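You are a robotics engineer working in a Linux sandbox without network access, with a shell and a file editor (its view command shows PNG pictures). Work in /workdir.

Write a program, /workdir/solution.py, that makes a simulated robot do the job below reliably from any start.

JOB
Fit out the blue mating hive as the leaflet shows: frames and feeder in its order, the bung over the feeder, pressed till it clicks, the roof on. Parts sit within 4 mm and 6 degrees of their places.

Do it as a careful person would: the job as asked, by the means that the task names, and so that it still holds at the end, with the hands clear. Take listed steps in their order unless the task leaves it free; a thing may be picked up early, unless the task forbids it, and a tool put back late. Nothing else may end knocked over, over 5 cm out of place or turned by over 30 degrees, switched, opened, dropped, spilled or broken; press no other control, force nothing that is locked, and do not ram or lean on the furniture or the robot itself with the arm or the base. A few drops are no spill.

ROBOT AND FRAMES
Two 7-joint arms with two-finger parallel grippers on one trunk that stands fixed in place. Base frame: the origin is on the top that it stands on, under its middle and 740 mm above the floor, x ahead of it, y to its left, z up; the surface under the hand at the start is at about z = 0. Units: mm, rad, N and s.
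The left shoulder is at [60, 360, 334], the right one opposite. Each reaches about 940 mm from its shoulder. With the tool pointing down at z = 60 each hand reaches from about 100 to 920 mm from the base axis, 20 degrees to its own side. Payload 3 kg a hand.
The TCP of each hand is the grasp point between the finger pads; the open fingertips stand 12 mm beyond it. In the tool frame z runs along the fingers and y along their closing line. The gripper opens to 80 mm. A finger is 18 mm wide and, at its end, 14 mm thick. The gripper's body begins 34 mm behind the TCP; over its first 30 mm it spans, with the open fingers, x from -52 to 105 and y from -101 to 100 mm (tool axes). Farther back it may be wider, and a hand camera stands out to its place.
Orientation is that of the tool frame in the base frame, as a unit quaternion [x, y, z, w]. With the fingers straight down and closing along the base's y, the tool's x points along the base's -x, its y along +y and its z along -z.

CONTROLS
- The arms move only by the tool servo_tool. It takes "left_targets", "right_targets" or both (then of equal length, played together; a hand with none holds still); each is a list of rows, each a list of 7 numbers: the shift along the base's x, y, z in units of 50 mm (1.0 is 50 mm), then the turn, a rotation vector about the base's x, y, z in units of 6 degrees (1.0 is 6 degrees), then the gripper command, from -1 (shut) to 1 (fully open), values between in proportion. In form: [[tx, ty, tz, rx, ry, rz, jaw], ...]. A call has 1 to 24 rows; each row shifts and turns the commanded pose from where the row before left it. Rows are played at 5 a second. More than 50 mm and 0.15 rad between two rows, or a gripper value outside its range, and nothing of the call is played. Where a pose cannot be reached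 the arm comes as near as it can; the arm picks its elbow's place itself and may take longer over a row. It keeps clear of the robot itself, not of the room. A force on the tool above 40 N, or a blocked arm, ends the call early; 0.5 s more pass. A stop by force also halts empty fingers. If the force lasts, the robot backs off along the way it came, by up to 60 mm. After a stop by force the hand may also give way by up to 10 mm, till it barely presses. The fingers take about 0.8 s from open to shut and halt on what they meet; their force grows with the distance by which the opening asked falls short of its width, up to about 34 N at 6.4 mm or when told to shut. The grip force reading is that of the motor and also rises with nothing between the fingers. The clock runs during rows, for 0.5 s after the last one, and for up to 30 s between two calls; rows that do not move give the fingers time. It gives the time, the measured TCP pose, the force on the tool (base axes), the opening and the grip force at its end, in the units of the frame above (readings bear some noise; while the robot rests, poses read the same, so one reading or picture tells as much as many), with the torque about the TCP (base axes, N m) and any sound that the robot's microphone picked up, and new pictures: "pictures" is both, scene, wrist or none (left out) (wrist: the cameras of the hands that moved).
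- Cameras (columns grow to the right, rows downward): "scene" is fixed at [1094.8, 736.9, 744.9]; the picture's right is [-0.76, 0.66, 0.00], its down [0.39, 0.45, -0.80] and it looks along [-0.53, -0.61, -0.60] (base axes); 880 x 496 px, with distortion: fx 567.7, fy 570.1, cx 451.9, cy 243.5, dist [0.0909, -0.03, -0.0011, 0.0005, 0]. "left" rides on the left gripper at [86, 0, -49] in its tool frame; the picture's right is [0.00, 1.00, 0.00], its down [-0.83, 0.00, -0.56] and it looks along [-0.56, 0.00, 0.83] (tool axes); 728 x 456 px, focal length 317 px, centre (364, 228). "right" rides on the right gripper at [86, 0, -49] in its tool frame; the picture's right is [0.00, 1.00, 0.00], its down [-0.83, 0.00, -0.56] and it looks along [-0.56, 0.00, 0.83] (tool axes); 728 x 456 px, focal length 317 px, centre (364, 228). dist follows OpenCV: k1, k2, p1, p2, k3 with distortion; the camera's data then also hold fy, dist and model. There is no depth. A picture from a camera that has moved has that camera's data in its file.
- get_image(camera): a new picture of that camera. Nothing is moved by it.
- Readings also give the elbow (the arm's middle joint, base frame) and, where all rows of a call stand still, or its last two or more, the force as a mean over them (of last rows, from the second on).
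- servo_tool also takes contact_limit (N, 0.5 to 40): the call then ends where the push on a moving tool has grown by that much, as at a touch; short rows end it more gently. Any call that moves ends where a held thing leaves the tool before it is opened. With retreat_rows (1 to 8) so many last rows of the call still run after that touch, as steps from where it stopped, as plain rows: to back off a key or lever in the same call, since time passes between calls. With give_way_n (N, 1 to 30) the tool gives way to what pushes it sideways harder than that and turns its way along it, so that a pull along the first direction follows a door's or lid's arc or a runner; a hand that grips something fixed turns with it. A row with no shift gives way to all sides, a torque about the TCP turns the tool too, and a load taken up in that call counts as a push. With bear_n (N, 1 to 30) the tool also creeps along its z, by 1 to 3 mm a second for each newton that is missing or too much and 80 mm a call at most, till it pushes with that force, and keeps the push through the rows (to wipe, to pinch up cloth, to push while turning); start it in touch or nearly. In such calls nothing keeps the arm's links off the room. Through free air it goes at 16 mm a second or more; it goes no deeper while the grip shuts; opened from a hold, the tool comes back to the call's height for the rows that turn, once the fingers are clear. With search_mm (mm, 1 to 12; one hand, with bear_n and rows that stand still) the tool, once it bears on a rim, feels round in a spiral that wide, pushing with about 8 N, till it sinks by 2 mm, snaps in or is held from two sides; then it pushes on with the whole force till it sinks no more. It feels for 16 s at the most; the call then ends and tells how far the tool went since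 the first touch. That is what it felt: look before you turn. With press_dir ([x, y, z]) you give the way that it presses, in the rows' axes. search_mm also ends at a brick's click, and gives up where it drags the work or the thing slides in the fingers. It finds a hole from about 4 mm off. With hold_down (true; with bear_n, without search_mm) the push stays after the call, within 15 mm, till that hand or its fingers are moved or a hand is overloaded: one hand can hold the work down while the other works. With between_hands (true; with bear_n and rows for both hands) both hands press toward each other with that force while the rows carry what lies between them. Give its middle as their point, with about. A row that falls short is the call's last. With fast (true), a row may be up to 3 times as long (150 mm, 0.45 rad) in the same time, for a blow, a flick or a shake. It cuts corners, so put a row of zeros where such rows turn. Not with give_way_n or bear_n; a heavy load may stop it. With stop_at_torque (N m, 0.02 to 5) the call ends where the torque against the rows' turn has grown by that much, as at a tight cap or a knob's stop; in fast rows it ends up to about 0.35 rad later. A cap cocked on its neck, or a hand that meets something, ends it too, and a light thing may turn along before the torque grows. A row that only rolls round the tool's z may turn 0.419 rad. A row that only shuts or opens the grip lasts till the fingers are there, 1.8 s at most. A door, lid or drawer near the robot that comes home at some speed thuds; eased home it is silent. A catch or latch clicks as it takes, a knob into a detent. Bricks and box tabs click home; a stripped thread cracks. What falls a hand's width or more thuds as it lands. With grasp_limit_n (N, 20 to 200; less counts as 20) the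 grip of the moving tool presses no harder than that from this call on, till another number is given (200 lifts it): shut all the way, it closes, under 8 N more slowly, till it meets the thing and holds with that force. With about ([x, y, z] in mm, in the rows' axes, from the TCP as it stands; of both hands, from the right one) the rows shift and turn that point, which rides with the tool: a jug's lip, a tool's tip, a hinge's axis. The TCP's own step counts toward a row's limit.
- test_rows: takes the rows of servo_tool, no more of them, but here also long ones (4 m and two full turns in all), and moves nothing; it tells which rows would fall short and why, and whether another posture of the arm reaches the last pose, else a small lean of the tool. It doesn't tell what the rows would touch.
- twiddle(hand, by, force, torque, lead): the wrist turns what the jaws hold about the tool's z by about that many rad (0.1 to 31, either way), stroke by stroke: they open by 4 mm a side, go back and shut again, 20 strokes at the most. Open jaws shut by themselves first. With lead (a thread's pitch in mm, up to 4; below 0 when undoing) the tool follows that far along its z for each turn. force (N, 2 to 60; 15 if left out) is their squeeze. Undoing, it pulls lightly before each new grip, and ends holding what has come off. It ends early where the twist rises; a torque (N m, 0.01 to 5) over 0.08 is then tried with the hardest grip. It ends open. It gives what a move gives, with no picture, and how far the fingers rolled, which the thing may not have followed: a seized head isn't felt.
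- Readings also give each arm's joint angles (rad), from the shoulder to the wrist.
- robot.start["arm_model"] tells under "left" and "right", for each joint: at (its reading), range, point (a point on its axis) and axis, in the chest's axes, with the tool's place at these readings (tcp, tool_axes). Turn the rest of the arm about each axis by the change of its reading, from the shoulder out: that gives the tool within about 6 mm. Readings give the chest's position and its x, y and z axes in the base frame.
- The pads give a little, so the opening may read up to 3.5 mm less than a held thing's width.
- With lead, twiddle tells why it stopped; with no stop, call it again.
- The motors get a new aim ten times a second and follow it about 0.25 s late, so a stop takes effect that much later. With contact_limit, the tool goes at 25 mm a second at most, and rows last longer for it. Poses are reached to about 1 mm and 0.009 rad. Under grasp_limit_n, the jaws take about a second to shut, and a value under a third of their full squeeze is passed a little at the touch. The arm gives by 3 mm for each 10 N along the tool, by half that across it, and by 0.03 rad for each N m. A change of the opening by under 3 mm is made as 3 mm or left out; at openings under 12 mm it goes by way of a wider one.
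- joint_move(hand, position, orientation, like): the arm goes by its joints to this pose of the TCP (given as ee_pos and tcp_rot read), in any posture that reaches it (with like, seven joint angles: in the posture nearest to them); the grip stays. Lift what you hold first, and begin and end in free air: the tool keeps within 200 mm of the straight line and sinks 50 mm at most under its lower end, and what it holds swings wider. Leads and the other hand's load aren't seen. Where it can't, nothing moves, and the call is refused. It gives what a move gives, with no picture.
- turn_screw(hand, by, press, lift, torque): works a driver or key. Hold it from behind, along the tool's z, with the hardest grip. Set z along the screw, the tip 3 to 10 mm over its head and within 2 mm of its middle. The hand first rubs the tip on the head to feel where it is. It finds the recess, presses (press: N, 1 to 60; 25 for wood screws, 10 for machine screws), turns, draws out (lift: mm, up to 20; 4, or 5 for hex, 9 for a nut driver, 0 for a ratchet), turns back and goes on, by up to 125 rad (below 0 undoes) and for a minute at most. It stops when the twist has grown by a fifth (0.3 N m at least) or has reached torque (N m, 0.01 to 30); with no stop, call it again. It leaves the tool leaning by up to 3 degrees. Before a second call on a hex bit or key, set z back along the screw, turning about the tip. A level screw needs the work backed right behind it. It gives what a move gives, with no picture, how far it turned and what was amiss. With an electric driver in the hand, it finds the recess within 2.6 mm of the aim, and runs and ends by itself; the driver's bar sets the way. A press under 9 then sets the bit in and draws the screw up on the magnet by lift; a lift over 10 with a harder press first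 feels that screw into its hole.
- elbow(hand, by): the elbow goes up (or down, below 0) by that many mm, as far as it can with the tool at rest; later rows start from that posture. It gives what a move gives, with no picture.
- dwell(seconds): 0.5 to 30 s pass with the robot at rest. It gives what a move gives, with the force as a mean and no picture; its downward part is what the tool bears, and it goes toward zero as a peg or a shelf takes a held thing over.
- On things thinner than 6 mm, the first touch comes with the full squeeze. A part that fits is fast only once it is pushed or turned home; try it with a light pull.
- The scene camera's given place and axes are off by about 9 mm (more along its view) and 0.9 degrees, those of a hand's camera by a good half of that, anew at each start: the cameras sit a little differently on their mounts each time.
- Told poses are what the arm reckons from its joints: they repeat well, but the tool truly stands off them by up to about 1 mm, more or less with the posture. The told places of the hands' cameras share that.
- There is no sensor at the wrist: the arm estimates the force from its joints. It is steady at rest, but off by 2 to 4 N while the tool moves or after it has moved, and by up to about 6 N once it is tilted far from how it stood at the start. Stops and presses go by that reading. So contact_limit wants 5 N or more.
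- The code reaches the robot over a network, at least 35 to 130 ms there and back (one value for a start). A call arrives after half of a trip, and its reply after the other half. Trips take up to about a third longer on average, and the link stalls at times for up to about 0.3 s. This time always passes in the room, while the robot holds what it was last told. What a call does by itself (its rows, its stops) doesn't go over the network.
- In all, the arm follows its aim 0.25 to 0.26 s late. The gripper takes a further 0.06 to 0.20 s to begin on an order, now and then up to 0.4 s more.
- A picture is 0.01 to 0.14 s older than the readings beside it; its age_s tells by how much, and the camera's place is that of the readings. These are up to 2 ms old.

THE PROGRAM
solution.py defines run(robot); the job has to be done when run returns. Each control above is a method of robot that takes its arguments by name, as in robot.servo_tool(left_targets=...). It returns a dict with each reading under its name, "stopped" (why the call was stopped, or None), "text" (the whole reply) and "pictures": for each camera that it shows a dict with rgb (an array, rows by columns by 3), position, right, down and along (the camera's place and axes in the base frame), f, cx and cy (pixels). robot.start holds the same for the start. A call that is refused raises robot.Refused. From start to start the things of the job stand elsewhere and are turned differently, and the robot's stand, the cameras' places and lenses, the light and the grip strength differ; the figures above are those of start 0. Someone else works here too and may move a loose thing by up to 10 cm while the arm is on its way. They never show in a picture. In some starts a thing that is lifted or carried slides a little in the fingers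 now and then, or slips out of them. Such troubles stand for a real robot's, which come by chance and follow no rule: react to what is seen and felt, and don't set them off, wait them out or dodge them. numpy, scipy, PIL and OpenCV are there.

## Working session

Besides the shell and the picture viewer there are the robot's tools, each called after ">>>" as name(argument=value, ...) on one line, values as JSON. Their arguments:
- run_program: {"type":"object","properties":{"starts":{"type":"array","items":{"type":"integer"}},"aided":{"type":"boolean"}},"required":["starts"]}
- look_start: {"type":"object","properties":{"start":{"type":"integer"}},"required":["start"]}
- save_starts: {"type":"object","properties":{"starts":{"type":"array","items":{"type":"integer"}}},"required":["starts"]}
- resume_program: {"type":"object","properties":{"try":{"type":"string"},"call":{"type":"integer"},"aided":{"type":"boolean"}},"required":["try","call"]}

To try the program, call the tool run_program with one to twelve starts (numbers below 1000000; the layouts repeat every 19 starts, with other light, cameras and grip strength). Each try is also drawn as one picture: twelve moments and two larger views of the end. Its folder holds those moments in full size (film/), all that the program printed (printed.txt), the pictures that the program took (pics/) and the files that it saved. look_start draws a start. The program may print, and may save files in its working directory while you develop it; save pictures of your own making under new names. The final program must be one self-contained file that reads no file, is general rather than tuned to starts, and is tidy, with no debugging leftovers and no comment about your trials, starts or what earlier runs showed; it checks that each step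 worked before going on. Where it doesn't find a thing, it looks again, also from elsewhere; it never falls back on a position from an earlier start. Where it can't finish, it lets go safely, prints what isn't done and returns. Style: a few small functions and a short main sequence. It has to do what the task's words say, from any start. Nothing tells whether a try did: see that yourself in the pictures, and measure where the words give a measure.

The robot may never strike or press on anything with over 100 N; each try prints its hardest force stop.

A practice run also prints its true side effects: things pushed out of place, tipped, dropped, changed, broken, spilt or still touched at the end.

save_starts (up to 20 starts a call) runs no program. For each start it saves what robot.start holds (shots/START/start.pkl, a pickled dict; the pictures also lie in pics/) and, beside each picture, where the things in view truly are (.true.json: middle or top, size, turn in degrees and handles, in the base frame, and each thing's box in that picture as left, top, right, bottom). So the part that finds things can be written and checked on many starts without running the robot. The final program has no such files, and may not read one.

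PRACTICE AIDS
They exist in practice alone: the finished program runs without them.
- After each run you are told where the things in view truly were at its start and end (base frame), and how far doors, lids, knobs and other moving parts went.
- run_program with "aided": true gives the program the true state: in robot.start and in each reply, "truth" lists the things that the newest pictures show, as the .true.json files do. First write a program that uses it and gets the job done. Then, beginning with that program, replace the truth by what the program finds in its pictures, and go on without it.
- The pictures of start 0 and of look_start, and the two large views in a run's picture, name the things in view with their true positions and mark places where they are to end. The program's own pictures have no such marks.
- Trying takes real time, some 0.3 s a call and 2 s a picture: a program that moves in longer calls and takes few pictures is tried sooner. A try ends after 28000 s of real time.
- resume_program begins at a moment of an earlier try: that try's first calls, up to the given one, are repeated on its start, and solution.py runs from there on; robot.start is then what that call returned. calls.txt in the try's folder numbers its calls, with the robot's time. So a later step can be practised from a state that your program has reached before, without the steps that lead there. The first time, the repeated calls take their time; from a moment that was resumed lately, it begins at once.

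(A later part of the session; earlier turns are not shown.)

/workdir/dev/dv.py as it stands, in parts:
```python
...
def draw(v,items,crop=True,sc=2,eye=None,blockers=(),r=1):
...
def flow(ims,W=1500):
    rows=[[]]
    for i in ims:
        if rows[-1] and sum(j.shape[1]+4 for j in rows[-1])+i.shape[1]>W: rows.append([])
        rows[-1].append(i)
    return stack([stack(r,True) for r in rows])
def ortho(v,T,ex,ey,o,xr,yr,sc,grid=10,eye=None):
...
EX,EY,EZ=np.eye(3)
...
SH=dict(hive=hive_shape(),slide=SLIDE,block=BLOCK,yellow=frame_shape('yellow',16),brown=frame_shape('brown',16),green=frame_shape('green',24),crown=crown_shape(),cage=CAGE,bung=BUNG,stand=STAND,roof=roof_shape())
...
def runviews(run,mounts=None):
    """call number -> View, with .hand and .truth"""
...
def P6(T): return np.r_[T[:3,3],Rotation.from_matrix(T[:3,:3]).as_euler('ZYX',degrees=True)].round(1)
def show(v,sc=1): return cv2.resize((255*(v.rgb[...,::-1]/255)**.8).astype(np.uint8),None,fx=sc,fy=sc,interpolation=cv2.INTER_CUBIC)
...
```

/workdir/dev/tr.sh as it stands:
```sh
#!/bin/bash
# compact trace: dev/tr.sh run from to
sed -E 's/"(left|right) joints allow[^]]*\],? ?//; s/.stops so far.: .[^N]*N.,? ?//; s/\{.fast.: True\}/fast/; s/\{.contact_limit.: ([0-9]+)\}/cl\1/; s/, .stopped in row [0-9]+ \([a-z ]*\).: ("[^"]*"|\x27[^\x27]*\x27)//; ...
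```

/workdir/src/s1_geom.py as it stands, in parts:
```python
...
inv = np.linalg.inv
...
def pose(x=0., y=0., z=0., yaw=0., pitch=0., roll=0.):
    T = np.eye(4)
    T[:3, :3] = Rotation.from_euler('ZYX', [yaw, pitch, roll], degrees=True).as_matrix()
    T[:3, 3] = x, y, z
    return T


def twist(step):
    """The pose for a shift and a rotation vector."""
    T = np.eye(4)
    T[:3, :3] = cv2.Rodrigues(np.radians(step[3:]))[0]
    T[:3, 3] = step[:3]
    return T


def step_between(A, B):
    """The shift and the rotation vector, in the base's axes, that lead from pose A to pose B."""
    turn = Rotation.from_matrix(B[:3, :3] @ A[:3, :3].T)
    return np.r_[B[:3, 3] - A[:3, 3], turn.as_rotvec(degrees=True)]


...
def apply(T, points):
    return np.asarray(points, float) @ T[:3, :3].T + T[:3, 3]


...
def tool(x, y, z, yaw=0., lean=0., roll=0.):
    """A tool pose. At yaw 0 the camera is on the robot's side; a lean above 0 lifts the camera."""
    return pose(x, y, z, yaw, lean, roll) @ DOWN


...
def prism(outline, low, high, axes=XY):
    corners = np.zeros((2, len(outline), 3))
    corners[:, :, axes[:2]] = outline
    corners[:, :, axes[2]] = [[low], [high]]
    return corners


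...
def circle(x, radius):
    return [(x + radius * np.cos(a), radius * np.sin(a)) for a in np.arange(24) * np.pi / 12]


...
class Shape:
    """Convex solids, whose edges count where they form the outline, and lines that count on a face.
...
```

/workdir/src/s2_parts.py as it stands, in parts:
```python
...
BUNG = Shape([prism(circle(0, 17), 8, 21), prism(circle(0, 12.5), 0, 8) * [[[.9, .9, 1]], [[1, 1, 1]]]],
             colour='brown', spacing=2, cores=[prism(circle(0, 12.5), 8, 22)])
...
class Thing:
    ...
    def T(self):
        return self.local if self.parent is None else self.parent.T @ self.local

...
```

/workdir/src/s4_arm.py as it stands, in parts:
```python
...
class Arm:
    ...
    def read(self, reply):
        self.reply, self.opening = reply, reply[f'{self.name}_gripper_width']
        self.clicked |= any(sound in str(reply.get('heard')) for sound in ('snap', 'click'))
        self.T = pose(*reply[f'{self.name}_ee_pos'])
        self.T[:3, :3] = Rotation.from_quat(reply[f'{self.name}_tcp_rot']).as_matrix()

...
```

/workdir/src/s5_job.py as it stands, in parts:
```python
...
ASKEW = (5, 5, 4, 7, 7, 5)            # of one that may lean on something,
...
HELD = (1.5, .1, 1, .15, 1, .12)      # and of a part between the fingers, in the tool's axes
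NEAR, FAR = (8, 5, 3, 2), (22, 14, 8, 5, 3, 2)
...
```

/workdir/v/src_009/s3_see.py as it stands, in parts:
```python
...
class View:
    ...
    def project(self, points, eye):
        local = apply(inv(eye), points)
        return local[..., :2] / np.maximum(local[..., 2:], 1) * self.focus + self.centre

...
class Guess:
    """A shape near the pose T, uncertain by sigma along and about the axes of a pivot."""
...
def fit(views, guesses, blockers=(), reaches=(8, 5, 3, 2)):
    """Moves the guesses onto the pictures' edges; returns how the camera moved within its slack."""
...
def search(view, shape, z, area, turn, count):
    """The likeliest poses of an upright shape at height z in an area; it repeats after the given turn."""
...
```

```bash
cd /workdir; W=200 dev/tr.sh 014_start43 | grep -v -E "line_up|rel " | head -75 | cut -c1-170
```

```text
=== 10 bung from call 0
#1 t524 take>travel l20 fast [477.5 -53.3 101.9 0.5 0 0] F [0.8 -0.8 0.4] w 52.2 
#2 take PIC left
 put take bung [478.3 -52.7 19.5 0.4 0 0] mark 0.86
#3 t525 take>move l2 [478.7 -53 77.5 0.5 0 0] F [2.1 -0.2 1.2] w 52.2 
#4 t527 take>feel l8 cl9 [478 -52.6 42 0.5 0 0] F [0.2 -0.5 -0.1] w 52.2 
#5 t528 take>fingers l1 [478 -52.7 41.9 0.5 0 0] F [0.3 -0.8 0.1] w 32.5 
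#6 t529 take l3 [477.9 -52.7 66 0.5 0 0] F [0.1 0.7 -1.4] w 32.5 
#7 t534 insert>insert>travel l18 [374.7 336 222.4 -28.7 0.2 -0.4] F [0.1 -0.8 -1.3] w 32.5 
 ERR [0.4 1 0.4]
#9 t535 insert>insert>move l3 [374.5 337.2 192.4 -28.7 2.8 0.2] F [-0.6 0.8 0] w 32.5 
 ERR [-1.6 1.1 0.5]
#11 t536 insert>insert>enter_straight>move l2 [374.2 335.8 190.4 -28.7 2.8 0.2] F [0.3 2.1 -0.1] w 32.5 
#12 t539 insert>insert>enter_straight>feel l10 cl8 [374.2 335.6 179.1 -28.7 3 -0.2] F [-1.2 0.4 0.3] w 32.5 {'stopped': "r9 TOUCH"}
#13 t546 insert>insert>enter_straight l3 {'bear_n': 8, 'search_mm': 3, 'press_dir': [0, 0, -1]} [374.3 339.2 173.3 -28.9 2.8 0] F [1.3 -0.7 1.2] w 32.5 {'stopped': 'r3 it
#14 t548 insert>move l5 [374.1 338.6 222.4 -29 2.8 -0.1] F [0.4 0.8 -1.7] w 32.5 
#15 t549 insert>insert>travel l6 [374.7 336.1 222 -28.9 2.8 -0.1] F [0.2 0.3 -2] w 32.5 
 ERR [-0.6 0.7 0.4]
#17 t551 insert>insert>move l3 [373.2 338 192.8 -28.3 6.3 0.1] F [-0.9 1.2 0.3] w 32.5 
 ERR [0.4 0 0.7]
#19 t552 insert>insert>enter_straight>move l2 [373.1 339.5 189.2 -28.3 6.3 0.1] F [0.2 0.6 0.9] w 32.5 
#20 t554 insert>insert>enter_straight>feel l9 cl8 [374.6 338.9 176.1 -28.3 6.3 0.1] F [1.5 0.8 0] w 32.5 {'stopped': "r9 TOUCH"}
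#21 t556 insert>insert>enter_straight>feel l4 cl9 [374.6 338.8 174 -28.4 6 0.3] F [5.1 -2.5 3.6] w 32.5 
#22 t556 insert>insert>enter_straight>feel l2 cl12 [374.3 339 173.5 -28.5 6.1 0] F [5 -6.9 6.2] w 32.5 
#23 t558 insert>move l5 [371.4 340.5 219 -28.4 6.6 -0.1] F [1.8 0.4 -1.4] w 32.5 
#24 t560 insert>insert>travel l6 [373.3 339.7 221.7 -28.4 6.2 -0.3] F [2 2 -1.8] w 32.5 
 ERR [-0.9 -0.2 -0.6]
#26 t561 insert>insert>move l3 [372.9 338.2 191.9 -28.3 8.8 -0.1] F [-0.8 0.9 -1.8] w 32.5 
 ERR [0.7 0 -0.4]
#28 t562 insert>insert>enter_straight>move l2 [372.6 340.3 189.1 -28.3 9.3 0.1] F [-0.2 -1 -1.2] w 32.5 
#29 t565 insert>insert>enter_straight>feel l10 cl8 [372.7 339.6 173.6 -28.3 9.3 0.1] F [-0.8 -1.4 -0.1] w 32.5 
#30 t566 insert>insert>enter_straight>feel l2 cl9 [373 339.7 173.5 -28.4 9.7 -0.2] F [-1 -1.3 0.7] w 32.3 {'stopped': "r2 TOUCH"}
#31 t567 insert>insert>enter_straight>feel l2 cl12 [372.8 339.8 173.2 -28.4 9 0.2] F [-0.3 -2.9 4.8] w 32.3 
#32 t569 insert>move l5 [371.6 340.9 220.1 -28.4 9.2 0.3] F [0.5 0.2 1.6] w 32.3 
#33 t571 insert>insert>travel l6 [372.7 339.8 221.6 -28.4 9.4 -0.2] F [-0.1 -1.4 0.3] w 32.3 
 ERR [-0.9 -0.3 0]
#35 t572 insert>insert>move l3 [372.3 338.4 191 -28.4 9.4 -0.2] F [-0.9 -0.2 -0.2] w 32.3 
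 ERR [-0.3 1.6 1.2]
#37 t573 insert>insert>enter_straight>move l2 [370.3 339.4 189.3 -27.9 9.9 0] F [0.3 -0.2 0.3] w 32.3 
#38 t576 insert>insert>enter_straight>feel l10 cl8 [371.9 339.4 177.1 -27.9 9.7 0.1] F [1.3 0.3 1] w 32.3 {'stopped': "r10 TOUCH"}
#39 t582 insert>insert>enter_straight l3 {'bear_n': 8, 'search_mm': 3, 'press_dir': [0, 0, -1]} [372.3 338.1 173.4 -27.5 10 0] F [-1.1 -1.1 0.5] w 32.5 {'stopped': 'r3 it
#40 t583 insert>move l5 [371.8 338.2 220.8 -27.5 9.9 -0.1] F [1.9 1 -2.2] w 32.5 
#41 t585 insert>insert>travel l6 [371 339.2 221.6 -27.5 9.9 -0.1] F [1 0.2 -2.2] w 32.5 
 ERR [-3.3 -2.3 -0.2]
#43 t586 insert>insert>move l3 [374.8 334.1 191.7 -28.3 10.4 0.1] F [1.9 -1 0.7] w 32.5 
 ERR [-0.5 0.3 0.3]
#45 t587 insert>insert>enter_straight>move l2 [372.6 337.2 188 -27.8 10.4 0.1] F [0.3 0.6 1.6] w 32.5 
#46 t590 insert>insert>enter_straight>feel l9 cl8 [373 337 173.6 -27.8 10.4 0.1] F [0.8 0.7 -1] w 32.5 
#47 t591 insert>insert>enter_straight>feel l2 cl9 [373.1 337.3 173.4 -27.9 10.2 -0.2] F [0.1 0.6 -1.1] w 32.5 {'stopped': "r2 TOUCH"}
#48 t592 insert>insert>enter_straight>feel l2 cl12 [373 336.8 173.2 -27.9 10.4 0.1] F [1.2 0.7 6.5] w 32.5 
#49 t594 insert>move l5 [371.7 337.1 218.6 -27.9 10.7 -0.1] F [-0.4 0.5 -0.9] w 32.5 
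#50 t595 insert>insert>travel l6 [373.2 336.8 221 -27.9 10.7 -0.1] F [-0.4 0.1 -0.9] w 32.5 
 ERR [2.5 -1.3 -0.5]
#52 t597 insert>insert>move l3 [373.9 339.4 190.9 -27.9 10.7 0.1] F [-0.1 0.2 0.9] w 32.5 
 ERR [2.5 0.8 0.8]
#54 t598 insert>insert>enter_straight>move l2 [371.6 339 189.1 -27.4 10.7 0.1] F [-0.2 -0.5 -0.8] w 32.5 
#55 t601 insert>insert>enter_straight>feel l10 cl8 [371.9 339 173.2 -27.3 10.9 -0.3] F [-1 1.5 0.2] w 32.5 {'stopped': "r10 TOUCH"}
#56 t602 insert>insert>enter_straight>feel l2 cl9 [371.8 338.9 173.1 -27.4 11.1 -0.1] F [2.3 0.5 3.9] w 32.5 
#57 t603 insert>insert>enter_straight>feel l2 cl12 [371.8 338.8 173 -27.4 11.1 -0.1] F [0.1 1 9.8] w 32.5 
#58 t604 insert>move l5 [370.5 339.9 217.4 -27.3 11.3 0.2] F [-0.1 -1 -0.6] w 32.5 
#59 t606 insert>insert>travel l6 [371.6 339.2 220.5 -27.4 10.7 0] F [0.5 -1.1 -0.8] w 32.5 
 ERR [-0.6 -2 0.2]
#61 t607 insert>insert>move l3 [373.9 337.5 194.4 -27.4 13 0] F [0.6 0.3 -0.7] w 32.5 
 ERR [0.1 -1.5 -0.8]
#63 t608 insert>insert>enter_straight>move l2 [375.1 338 191.1 -27.4 13 0] F [0.4 0.1 0.2] w 32.5 
#64 t611 insert>insert>enter_straight>feel l10 cl8 [373.8 338.6 175.2 -27.4 12.6 -0.2] F [0.7 1.3 1.3] w 32.5 {'stopped': "r10 TOUCH"}
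#65 t613 insert>move l5 [373.4 338.5 223.8 -27.4 12.6 -0.2] F [-0.7 1.4 0.2] w 32.5 
#66 t615 insert>insert>travel l6 [374.7 338.2 223.5 -27.4 13 0] F [-1.1 1.4 -0.6] w 32.5 
 ERR [-0.1 -1.1 -0.1]
#68 t616 insert>insert>move l3 [375 338 193.3 -27.4 13 0] F [0.2 0.8 0] w 32.5 
 ERR [0.1 0 -0.6]
#70 t617 insert>insert>enter_straight>move l2 [374.7 338.2 191.2 -27.4 13 0] F [-0.2 1 0.3] w 32.5 
#71 t620 insert>insert>enter_straight>feel l10 cl8 [374.2 338.1 175.3 -27.2 13.5 0.2] F [-2.2 1.6 3.5] w 32.5 
#72 t620 insert>insert>enter_straight>feel l2 cl9 [374.2 338.2 175.1 -27.6 13.1 -0.4] F [-4.2 0.7 9.7] w 32.5 
#73 t622 insert>move l5 [374.6 338.5 220.2 -27.8 13.2 -0.4] F [-0.4 1.2 0.2] w 32.5 
```

```bash
cd /workdir; export OMP_NUM_THREADS=1; grep -A6 "^#8 \|^#10 " runs/014_start43/trace.txt | cut -c1-200; grep -E "passed its limit|force" runs/014_start43/trace.txt | cut -c1-420 | head -5; cat > v/t53.py <<'E'
exec(open('dev/dv.py').read())
import re
ims=[]; D=[]
for d in sorted(glob.glob('runs/010_*')+glob.glob('runs/009_*')):
    run=d.split('/')[1]; t=open(d+'/trace.txt').read(); V=None
    for m in list(re.finditer(r'#(\d+) \S*line_up PIC \w+\n\s+line_up (brown) \d+/\d+ \[([^\]]*)\] moved \[([^\]]*)\]\n\s+line_up wood',t))[:2]:
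        V=V or runviews(run); v=V[int(m[1])]
        H=pose(*map(float,m[3].split()))@inv(twist(np.array(list(map(float,m[4].split())))))
        if int(m[1])-2 in V and D and D[-1][0]==run: H=v.tool@inv(D[-1][1].tool)@D[-1][2]
        D.append((run,v,H))
        g=Guess(BUNG,H,HELD,v.tool); fit([v],[g],[],NEAR); print(run,m[1],g.found,g.sought,step_between(np.eye(4),inv(H)@g.T))
        im=draw(v,[(BUNG,H)],crop=False,sc=3,r=1.2); p=v.project(apply(H,[0,0,12]),v.eye).astype(int)
        ims.append(im[3*(p[1]-62):3*(p[1]+72),3*(p[0]-80):3*(p[0]+80)])
cv2.imwrite('v/a.png',flow(ims[0:18:3]))
E
python3 v/t53.py
```

```text
#8 insert>insert>line_up>line_up PIC left
    line_up brown 25/32 [375.1 335.6 200.5 -28.7  -0.2  -0.4] moved [ 0.4 -0.0  0.5 -0.0 -0.4  0.0]
    line_up wood 39/41 [377.5 246.7 150.1  91.2  -0.0  -0.0] moved [ 0.3 -0.8  0.1 -0.0 -0.0 -0.2]
    rel [  88.9    0.5   50.5 -119.9   -0.2   -0.4]
    line_up brown 31/32 [376.1 335.1 200.1 -28.7  -2.7  -0.4] moved [ 1.5  0.0  0.1  0.0 -2.9  0.0]
    line_up wood 39/41 [377.7 246.6 150.1  91.1   0.0  -0.0] moved [ 0.2 -1.0  0.1 -0.0  0.0 -0.3]
    rel [  88.5   -0.2   50.1 -119.8   -2.7   -0.4]
--
#10 insert>insert>line_up>line_up PIC left
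    line_up brown 31/32 [375.0 337.0 170.0 -28.7  -0.2   0.2] moved [-0.2  0.0 -0.0  0.0 -0.1 -0.0]
    line_up wood 30/30 [377.5 246.9 150.1  91.1  -0.0  -0.0] moved [-0.1 -0.8  0.1 -0.0 -0.0 -0.2]
    rel [  90.2    0.8   19.9 -119.8   -0.2    0.2]
    line_up brown 31/32 [375.2 337.0 170.0 -28.7  -0.5   0.3] moved [ 0.0  0.0 -0.1  0.0 -0.4 -0.0]
    line_up wood 30/30 [377.7 246.8 150.0  91.1  -0.0  -0.0] moved [-0.2 -1.0  0.0 -0.0 -0.0 -0.1]
    rel [  90.2    0.7   19.9 -119.8   -0.5    0.3]
#12 t539 insert>insert>enter_straight>feel l10 {'contact_limit': 8} [374.2 335.6 179.1 -28.7   3.0  -0.2] F [-1.2  0.4  0.3] w 32.5 {'stopped': "stopped in row 9 (left hand): the force on the tool changed by as much as was asked; the commanded pose now lies on the row's line, as far along as the tool got"}
#20 t554 insert>insert>enter_straight>feel l9 {'contact_limit': 8} [374.6 338.9 176.1 -28.3   6.3   0.1] F [1.5 0.8 0.0] w 32.5 {'stopped': "stopped in row 9 (left hand): the force on the tool changed by as much as was asked; the commanded pose now lies on the row's line, as far along as the tool got"}
#30 t566 insert>insert>enter_straight>feel l2 {'contact_limit': 9} [373.0 339.7 173.5 -28.4   9.7  -0.2] F [-1.0 -1.3  0.7] w 32.3 {'stopped': "stopped in row 2 (left hand): the force on the tool changed by as much as was asked; the commanded pose now lies on the row's line, as far along as the tool got"}
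#38 t576 insert>insert>enter_straight>feel l10 {'contact_limit': 8} [371.9 339.4 177.1 -27.9   9.7   0.1] F [1.3 0.3 1.0] w 32.3 {'stopped': "stopped in row 10 (left hand): the force on the tool changed by as much as was asked; the commanded pose now lies on the row's line, as far along as the tool got"}
#47 t591 insert>insert>enter_straight>feel l2 {'contact_limit': 9} [373.1 337.3 173.4 -27.9  10.2  -0.2] F [ 0.1  0.6 -1.1] w 32.5 {'stopped': "stopped in row 2 (left hand): the force on the tool changed by as much as was asked; the commanded pose now lies on the row's line, as far along as the tool got"}
009_start19 211 24 38 [ 0.4  -0.23  0.75  0.27  0.47 -0.  ]
009_start19 213 29 38 [ 0.52 -0.3   0.79  0.31  0.53 -0.  ]
009_start20 248 22 32 [ 0.05  0.08  0.51 -0.35  0.2  -0.  ]
009_start20 250 27 32 [-0.   -0.01  0.42 -0.37  0.21 -0.  ]
009_start21 230 23 31 [-0.   -0.    0.58  0.21 -0.35  0.  ]
009_start21 232 24 31 [-0.15 -0.08  0.63  0.22 -0.38  0.  ]
009_start23 206 26 32 [ 0.27  0.16  0.73  0.24 -0.4  -0.  ]
009_start23 208 21 32 [-0.    0.01  0.67  0.22 -0.38 -0.  ]
010_start38 260 24 36 [ 0.35 -0.19  0.65  0.28  0.47 -0.  ]
010_start38 262 27 36 [ 0.17 -0.1   0.67  0.3   0.52  0.  ]
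010_start39 218 22 32 [ 0.08  0.13  0.49 -0.38  0.22 -0.  ]
010_start39 220 26 32 [ 0.18  0.3   0.54 -0.43  0.24 -0.  ]
010_start40 314 26 33 [-0.14 -0.09  0.39  0.22 -0.4  -0.  ]
010_start40 316 23 33 [-0.15 -0.09  0.43  0.23 -0.4  -0.  ]
010_start41 274 26 32 [ 0.45  0.    0.78 -0.   -0.51 -0.  ]
010_start41 276 25 32 [ 0.14 -0.    0.73 -0.   -0.5  -0.  ]
010_start42 270 24 32 [ 0.05  0.03  0.57  0.22 -0.39  0.  ]
010_start42 272 23 32 [-0.05 -0.02  0.65  0.23 -0.4   0.  ]
010_start43 341 24 32 [ 0.54 -0.    0.64 -0.   -0.45  0.  ]
010_start43 343 30 32 [ 0.12  0.    0.7  -0.   -0.55  0.  ]
010_start45 232 26 32 [ 0.36  0.    0.65  0.   -0.52 -0.  ]
010_start45 234 25 32 [ 0.2  -0.    0.63 -0.   -0.48 -0.  ]
010_start47 218 26 32 [ 0.41 -0.    0.42 -0.   -0.39 -0.  ]
010_start47 220 29 32 [ 0.01 -0.    0.61 -0.   -0.47  0.  ]
010_start48 219 21 33 [ 0.09  0.    0.56  0.   -0.4  -0.  ]
010_start48 221 28 33 [-0.25 -0.    0.64 -0.   -0.47 -0.  ]
010_start49 342 23 32 [ 0.12  0.07  0.58 -0.2   0.35  0.  ]
010_start49 344 24 32 [ 0.42  0.24  0.57 -0.21  0.37  0.  ]
```

View /workdir/v/a.png

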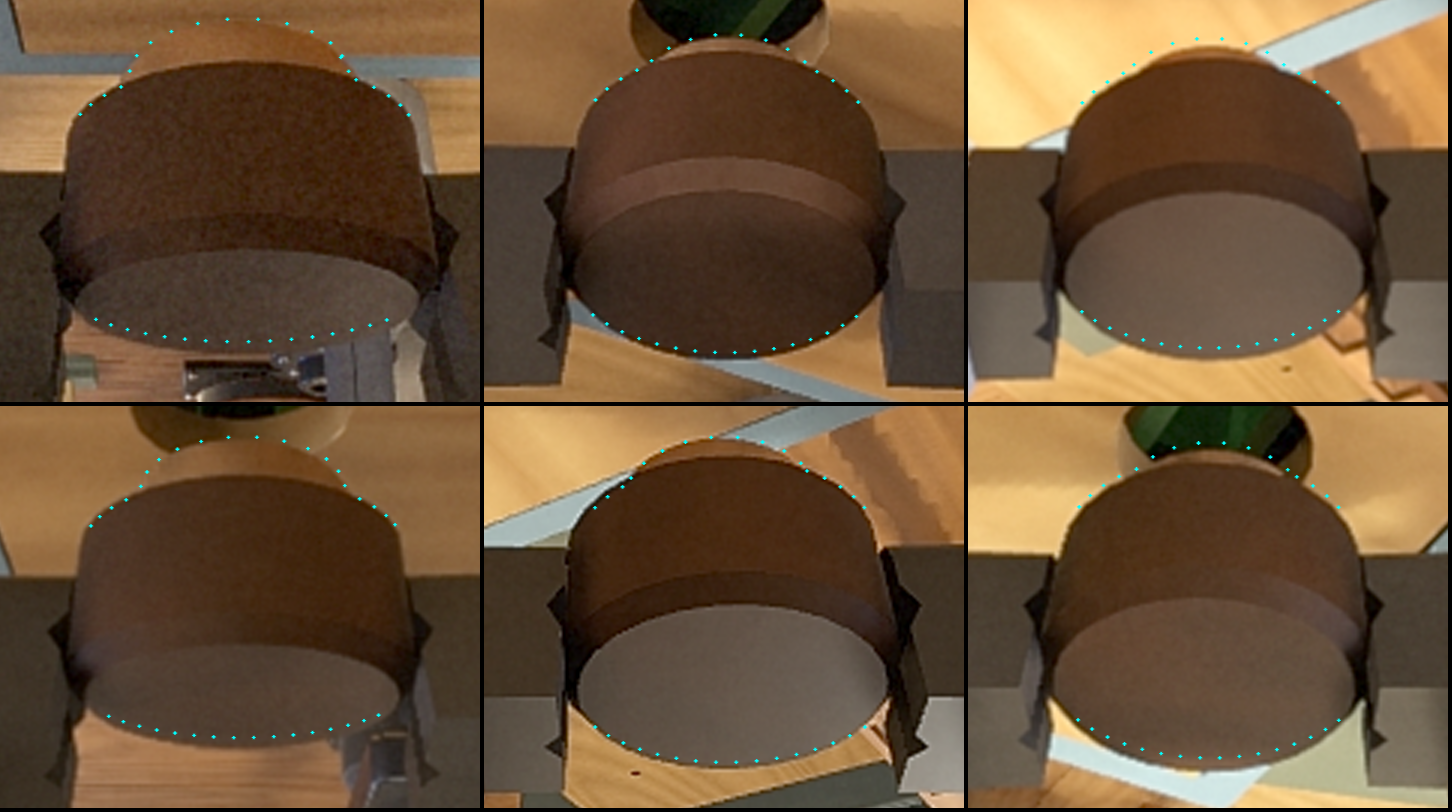

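```bash
cd /workdir; export OMP_NUM_THREADS=1; cat >> v/t53.py <<'E'
def cone(r0,r1,z0,z1): return np.array([prism(circle(0,r),z,z)[0] for r,z in ((r0,z0),(r1,z1))])
for zc,rt,zt,r0,zb in ((20,16,22,11.2,8),(20,16.3,22,11.2,8),(20,15.5,22,11.2,8),(20,16,22.5,11.2,8),(20,16,22,11.2,8.3),(20,16,22,11,8.3),(20,16,22.3,11,8.3),(20,16,22.3,11,8)):
    sh=Shape([cone(r0,12.5,0,zb),cone(17,17,zb,zc),cone(17,rt,zc,zt)],colour='brown',spacing=2); R=[]; f=s=0
    for run,v,H in D:
        g=Guess(sh,H,np.multiply(HELD,4),v.tool); fit([v],[g],[],NEAR); f+=g.found; s+=g.sought
        Z=H.copy(); Z[:3,:3]=v.tool[:3,:3]; R.append(step_between(np.eye(4),inv(Z)@g.T@inv(H)@Z)[[0,2,4]])
    print(zc,rt,zt,r0,zb,'found %.3f'%(f/s),s,'mean x,z,pitch',np.mean(R,0),'sd',np.std(R,0))
E
python3 v/t53.py | tail -8
```

```text
20 16 22 11.2 8 found 0.951 961 mean x,z,pitch [-1.02  0.11 -2.  ] sd [0.46 0.27 0.34]
20 16.3 22 11.2 8 found 0.950 919 mean x,z,pitch [-1.35  0.44 -2.  ] sd [0.52 0.27 0.38]
20 15.5 22 11.2 8 found 0.947 974 mean x,z,pitch [-0.23 -0.59 -1.67] sd [0.4  0.3  0.32]
20 16 22.5 11.2 8 found 0.943 962 mean x,z,pitch [-1.7   0.91 -1.65] sd [0.56 0.29 0.39]
20 16 22 11.2 8.3 found 0.923 964 mean x,z,pitch [-0.82  0.01 -2.35] sd [0.54 0.31 0.39]
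20 16 22 11 8.3 found 0.944 964 mean x,z,pitch [-0.67 -0.05 -2.25] sd [0.46 0.28 0.34]
20 16 22.3 11 8.3 found 0.947 967 mean x,z,pitch [-1.06  0.42 -2.04] sd [0.53 0.29 0.37]
20 16 22.3 11 8 found 0.958 960 mean x,z,pitch [-1.11  0.42 -1.5 ] sd [0.47 0.28 0.36]
```

```bash
cd /workdir; export OMP_NUM_THREADS=1; sed -i 's/^for zc,rt,zt,r0,zb in .*/for zc,rt,zt,r0,zb,zp in ((20,15.5,22,11,8,0),(20,15.5,22,10.8,8,0),(20,15.5,22,10.6,8,0),(20,15.5,22,11.2,8,.5),(20,15.5,22,11.2,8,1),(20,15.5,22,11,8,.5),(20,15.7,22,11,7.8,.5),(20,15.7,22,11.5,8,1.5)):/; s/cone(r0,12.5,0,zb)/cone(r0,12.5,zp,zb)/; s/print(zc,rt,zt,r0,zb,/print(zc,rt,zt,r0,zb,zp,/' v/t53.py; python3 v/t53.py | tail -8
```

```text
20 15.5 22 11 8 0 found 0.958 973 mean x,z,pitch [ 0.05 -0.73 -1.41] sd [0.37 0.3  0.29]
20 15.5 22 10.8 8 0 found 0.954 979 mean x,z,pitch [ 0.36 -0.89 -1.12] sd [0.37 0.3  0.29]
20 15.5 22 10.6 8 0 found 0.949 994 mean x,z,pitch [ 0.58 -1.   -0.92] sd [0.42 0.27 0.29]
20 15.5 22 11.2 8 0.5 found 0.961 960 mean x,z,pitch [ 0.43 -0.92 -1.08] sd [0.4  0.28 0.28]
20 15.5 22 11.2 8 1 found 0.860 978 mean x,z,pitch [ 0.39 -0.91 -1.15] sd [0.46 0.31 0.29]
20 15.5 22 11 8 0.5 found 0.942 980 mean x,z,pitch [ 0.58 -1.   -0.96] sd [0.46 0.27 0.29]
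20 15.7 22 11 7.8 0.5 found 0.909 976 mean x,z,pitch [-0.01 -0.61 -0.98] sd [0.51 0.31 0.33]
20 15.7 22 11.5 8 1.5 found 0.860 967 mean x,z,pitch [-0.06 -0.57 -1.42] sd [0.49 0.3  0.28]
```

```bash
cd /workdir; export OMP_NUM_THREADS=1; cat > v/t54.py <<'E'
exec(open('dev/dv.py').read())
import re
run='010_start45'; V=runviews(run); t=open(f'runs/{run}/trace.txt').read(); ims=[]
for col in ('yellow','brown','green'):
    m=re.search(r'#(\d+) \S*line_up PIC \w+\n\s+line_up %s'%col,t); ims.append(show(V[int(m[1])])[100:,120:610])
m=re.search(r'#(\d+) take PIC \w+\n\s+put take yellow',t); ims.append(show(V[int(m[1])]))
ims.append(show(V[4]))
cv2.imwrite('v/a.png',flow(ims))
E
python3 v/t54.py; cat runs/*/trace.txt | grep -o "'heard': '[^']*'" | sort | uniq -c
```

```text
     16 'heard': 'snap'
      1 'heard': 'thud'
```

View /workdir/v/a.png

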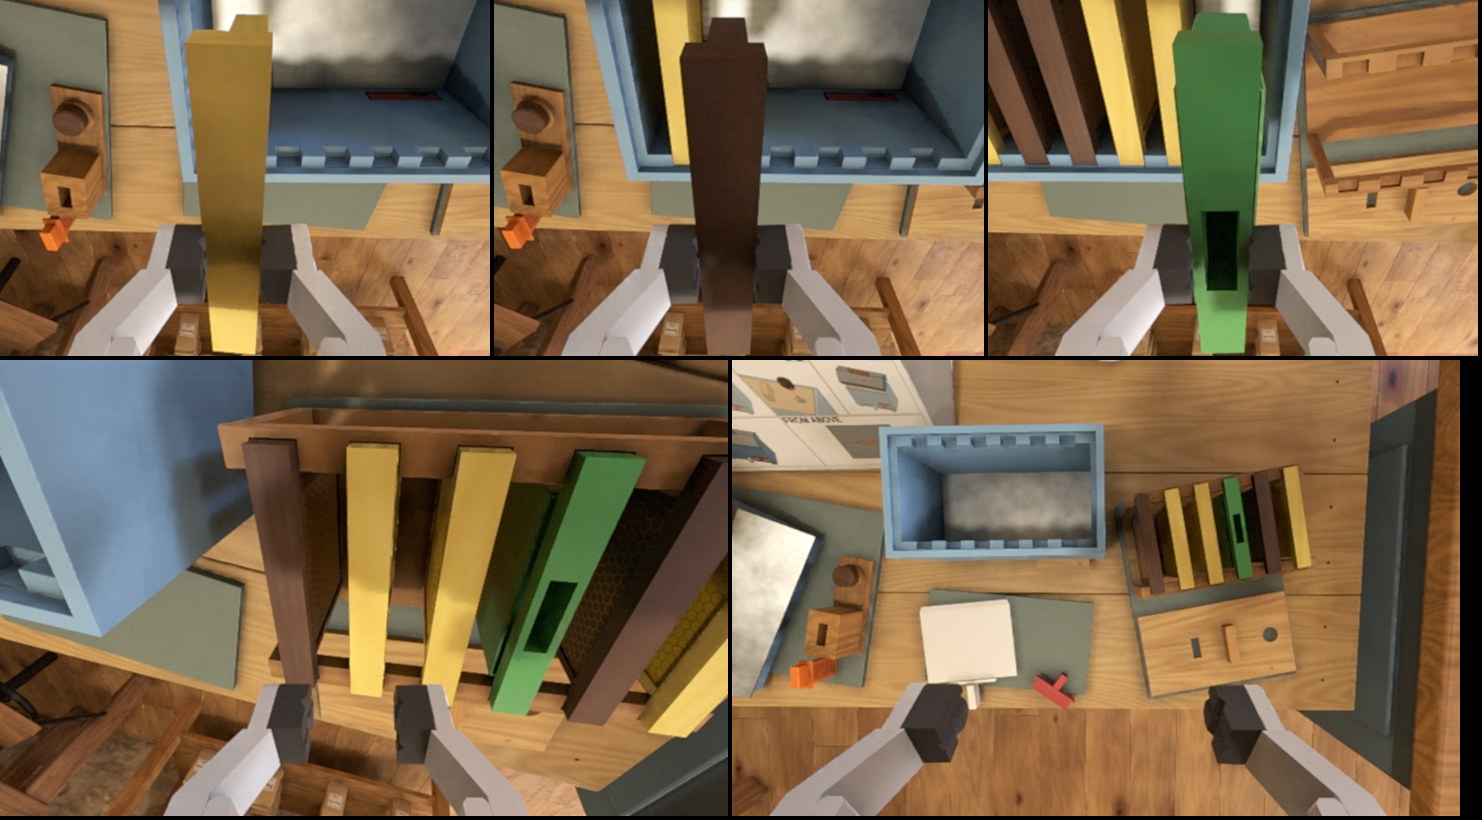

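```bash
cd /workdir; export OMP_NUM_THREADS=1; cat > v/t55.py <<'E'
exec(open('dev/dv.py').read())
import re
ims=[]
for run in ('010_start45','010_start47','010_start39'):
    V=runviews(run); t=open(f'runs/{run}/trace.txt').read()
    ms=list(re.finditer(r'#(\d+) take PIC \w+\n\s+put take (yellow|brown)',t))
    best_=None
    for m in ms:
        v=V[int(m[1])]; f=[x for x in v.truth if 'feeder' in x['name']]
        if not f: continue
        T=pose(*f[0]['centre'][:2],116,f[0]['yaw']); e=apply(inv(T),v.eye[:3,3])
        if best_ is None or abs(e[0])>best_[0]: best_=(abs(e[0]),v,T,np.sign(e[0]),f[0])
    _,v,T,s,f=best_; print(_,f)
    g=Guess(SH['green'],T,ASKEW); fit([v],[g]); print(g.found,g.sought,P6(g.T))
    ims.append(ortho(v,g.T,EY,EZ,[9*s,0,0],(-75,75),(-45,12),6,5)); 
    ims.append(ortho(v,g.T,EY,EZ,[12*s,0,0],(-75,0),(-45,12),6,5))
cv2.imwrite('v/a.png',flow(ims))
E
python3 v/t55.py
```

```text
105.48172292004637 {'name': 'frame feeder', 'centre': [417.0, 533.0, 69.0], 'size': [24.0, 134.0, 94.0], 'yaw': 101.0, 'tilt': 0, 'foot_top_z': [22.0, 116.0]}
93 95 [416.8 532.5 115.5 100.4  -1.6  -0.1]
104.09861585443201 {'name': 'frame feeder', 'centre': [419.0, 551.0, 69.0], 'size': [24.0, 134.0, 94.0], 'yaw': 89.0, 'tilt': 0, 'foot_top_z': [22.0, 116.0]}
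88 89 [418.3 550.7 116.1  89.2  -1.2   0. ]
116.32347921969108 {'name': 'frame feeder', 'centre': [391.0, 553.0, 69.0], 'size': [24.0, 134.0, 94.0], 'yaw': 87.0, 'tilt': 0, 'foot_top_z': [22.0, 116.0]}
85 92 [391.2 553.9 116.2  87.1  -0.7   0. ]
```

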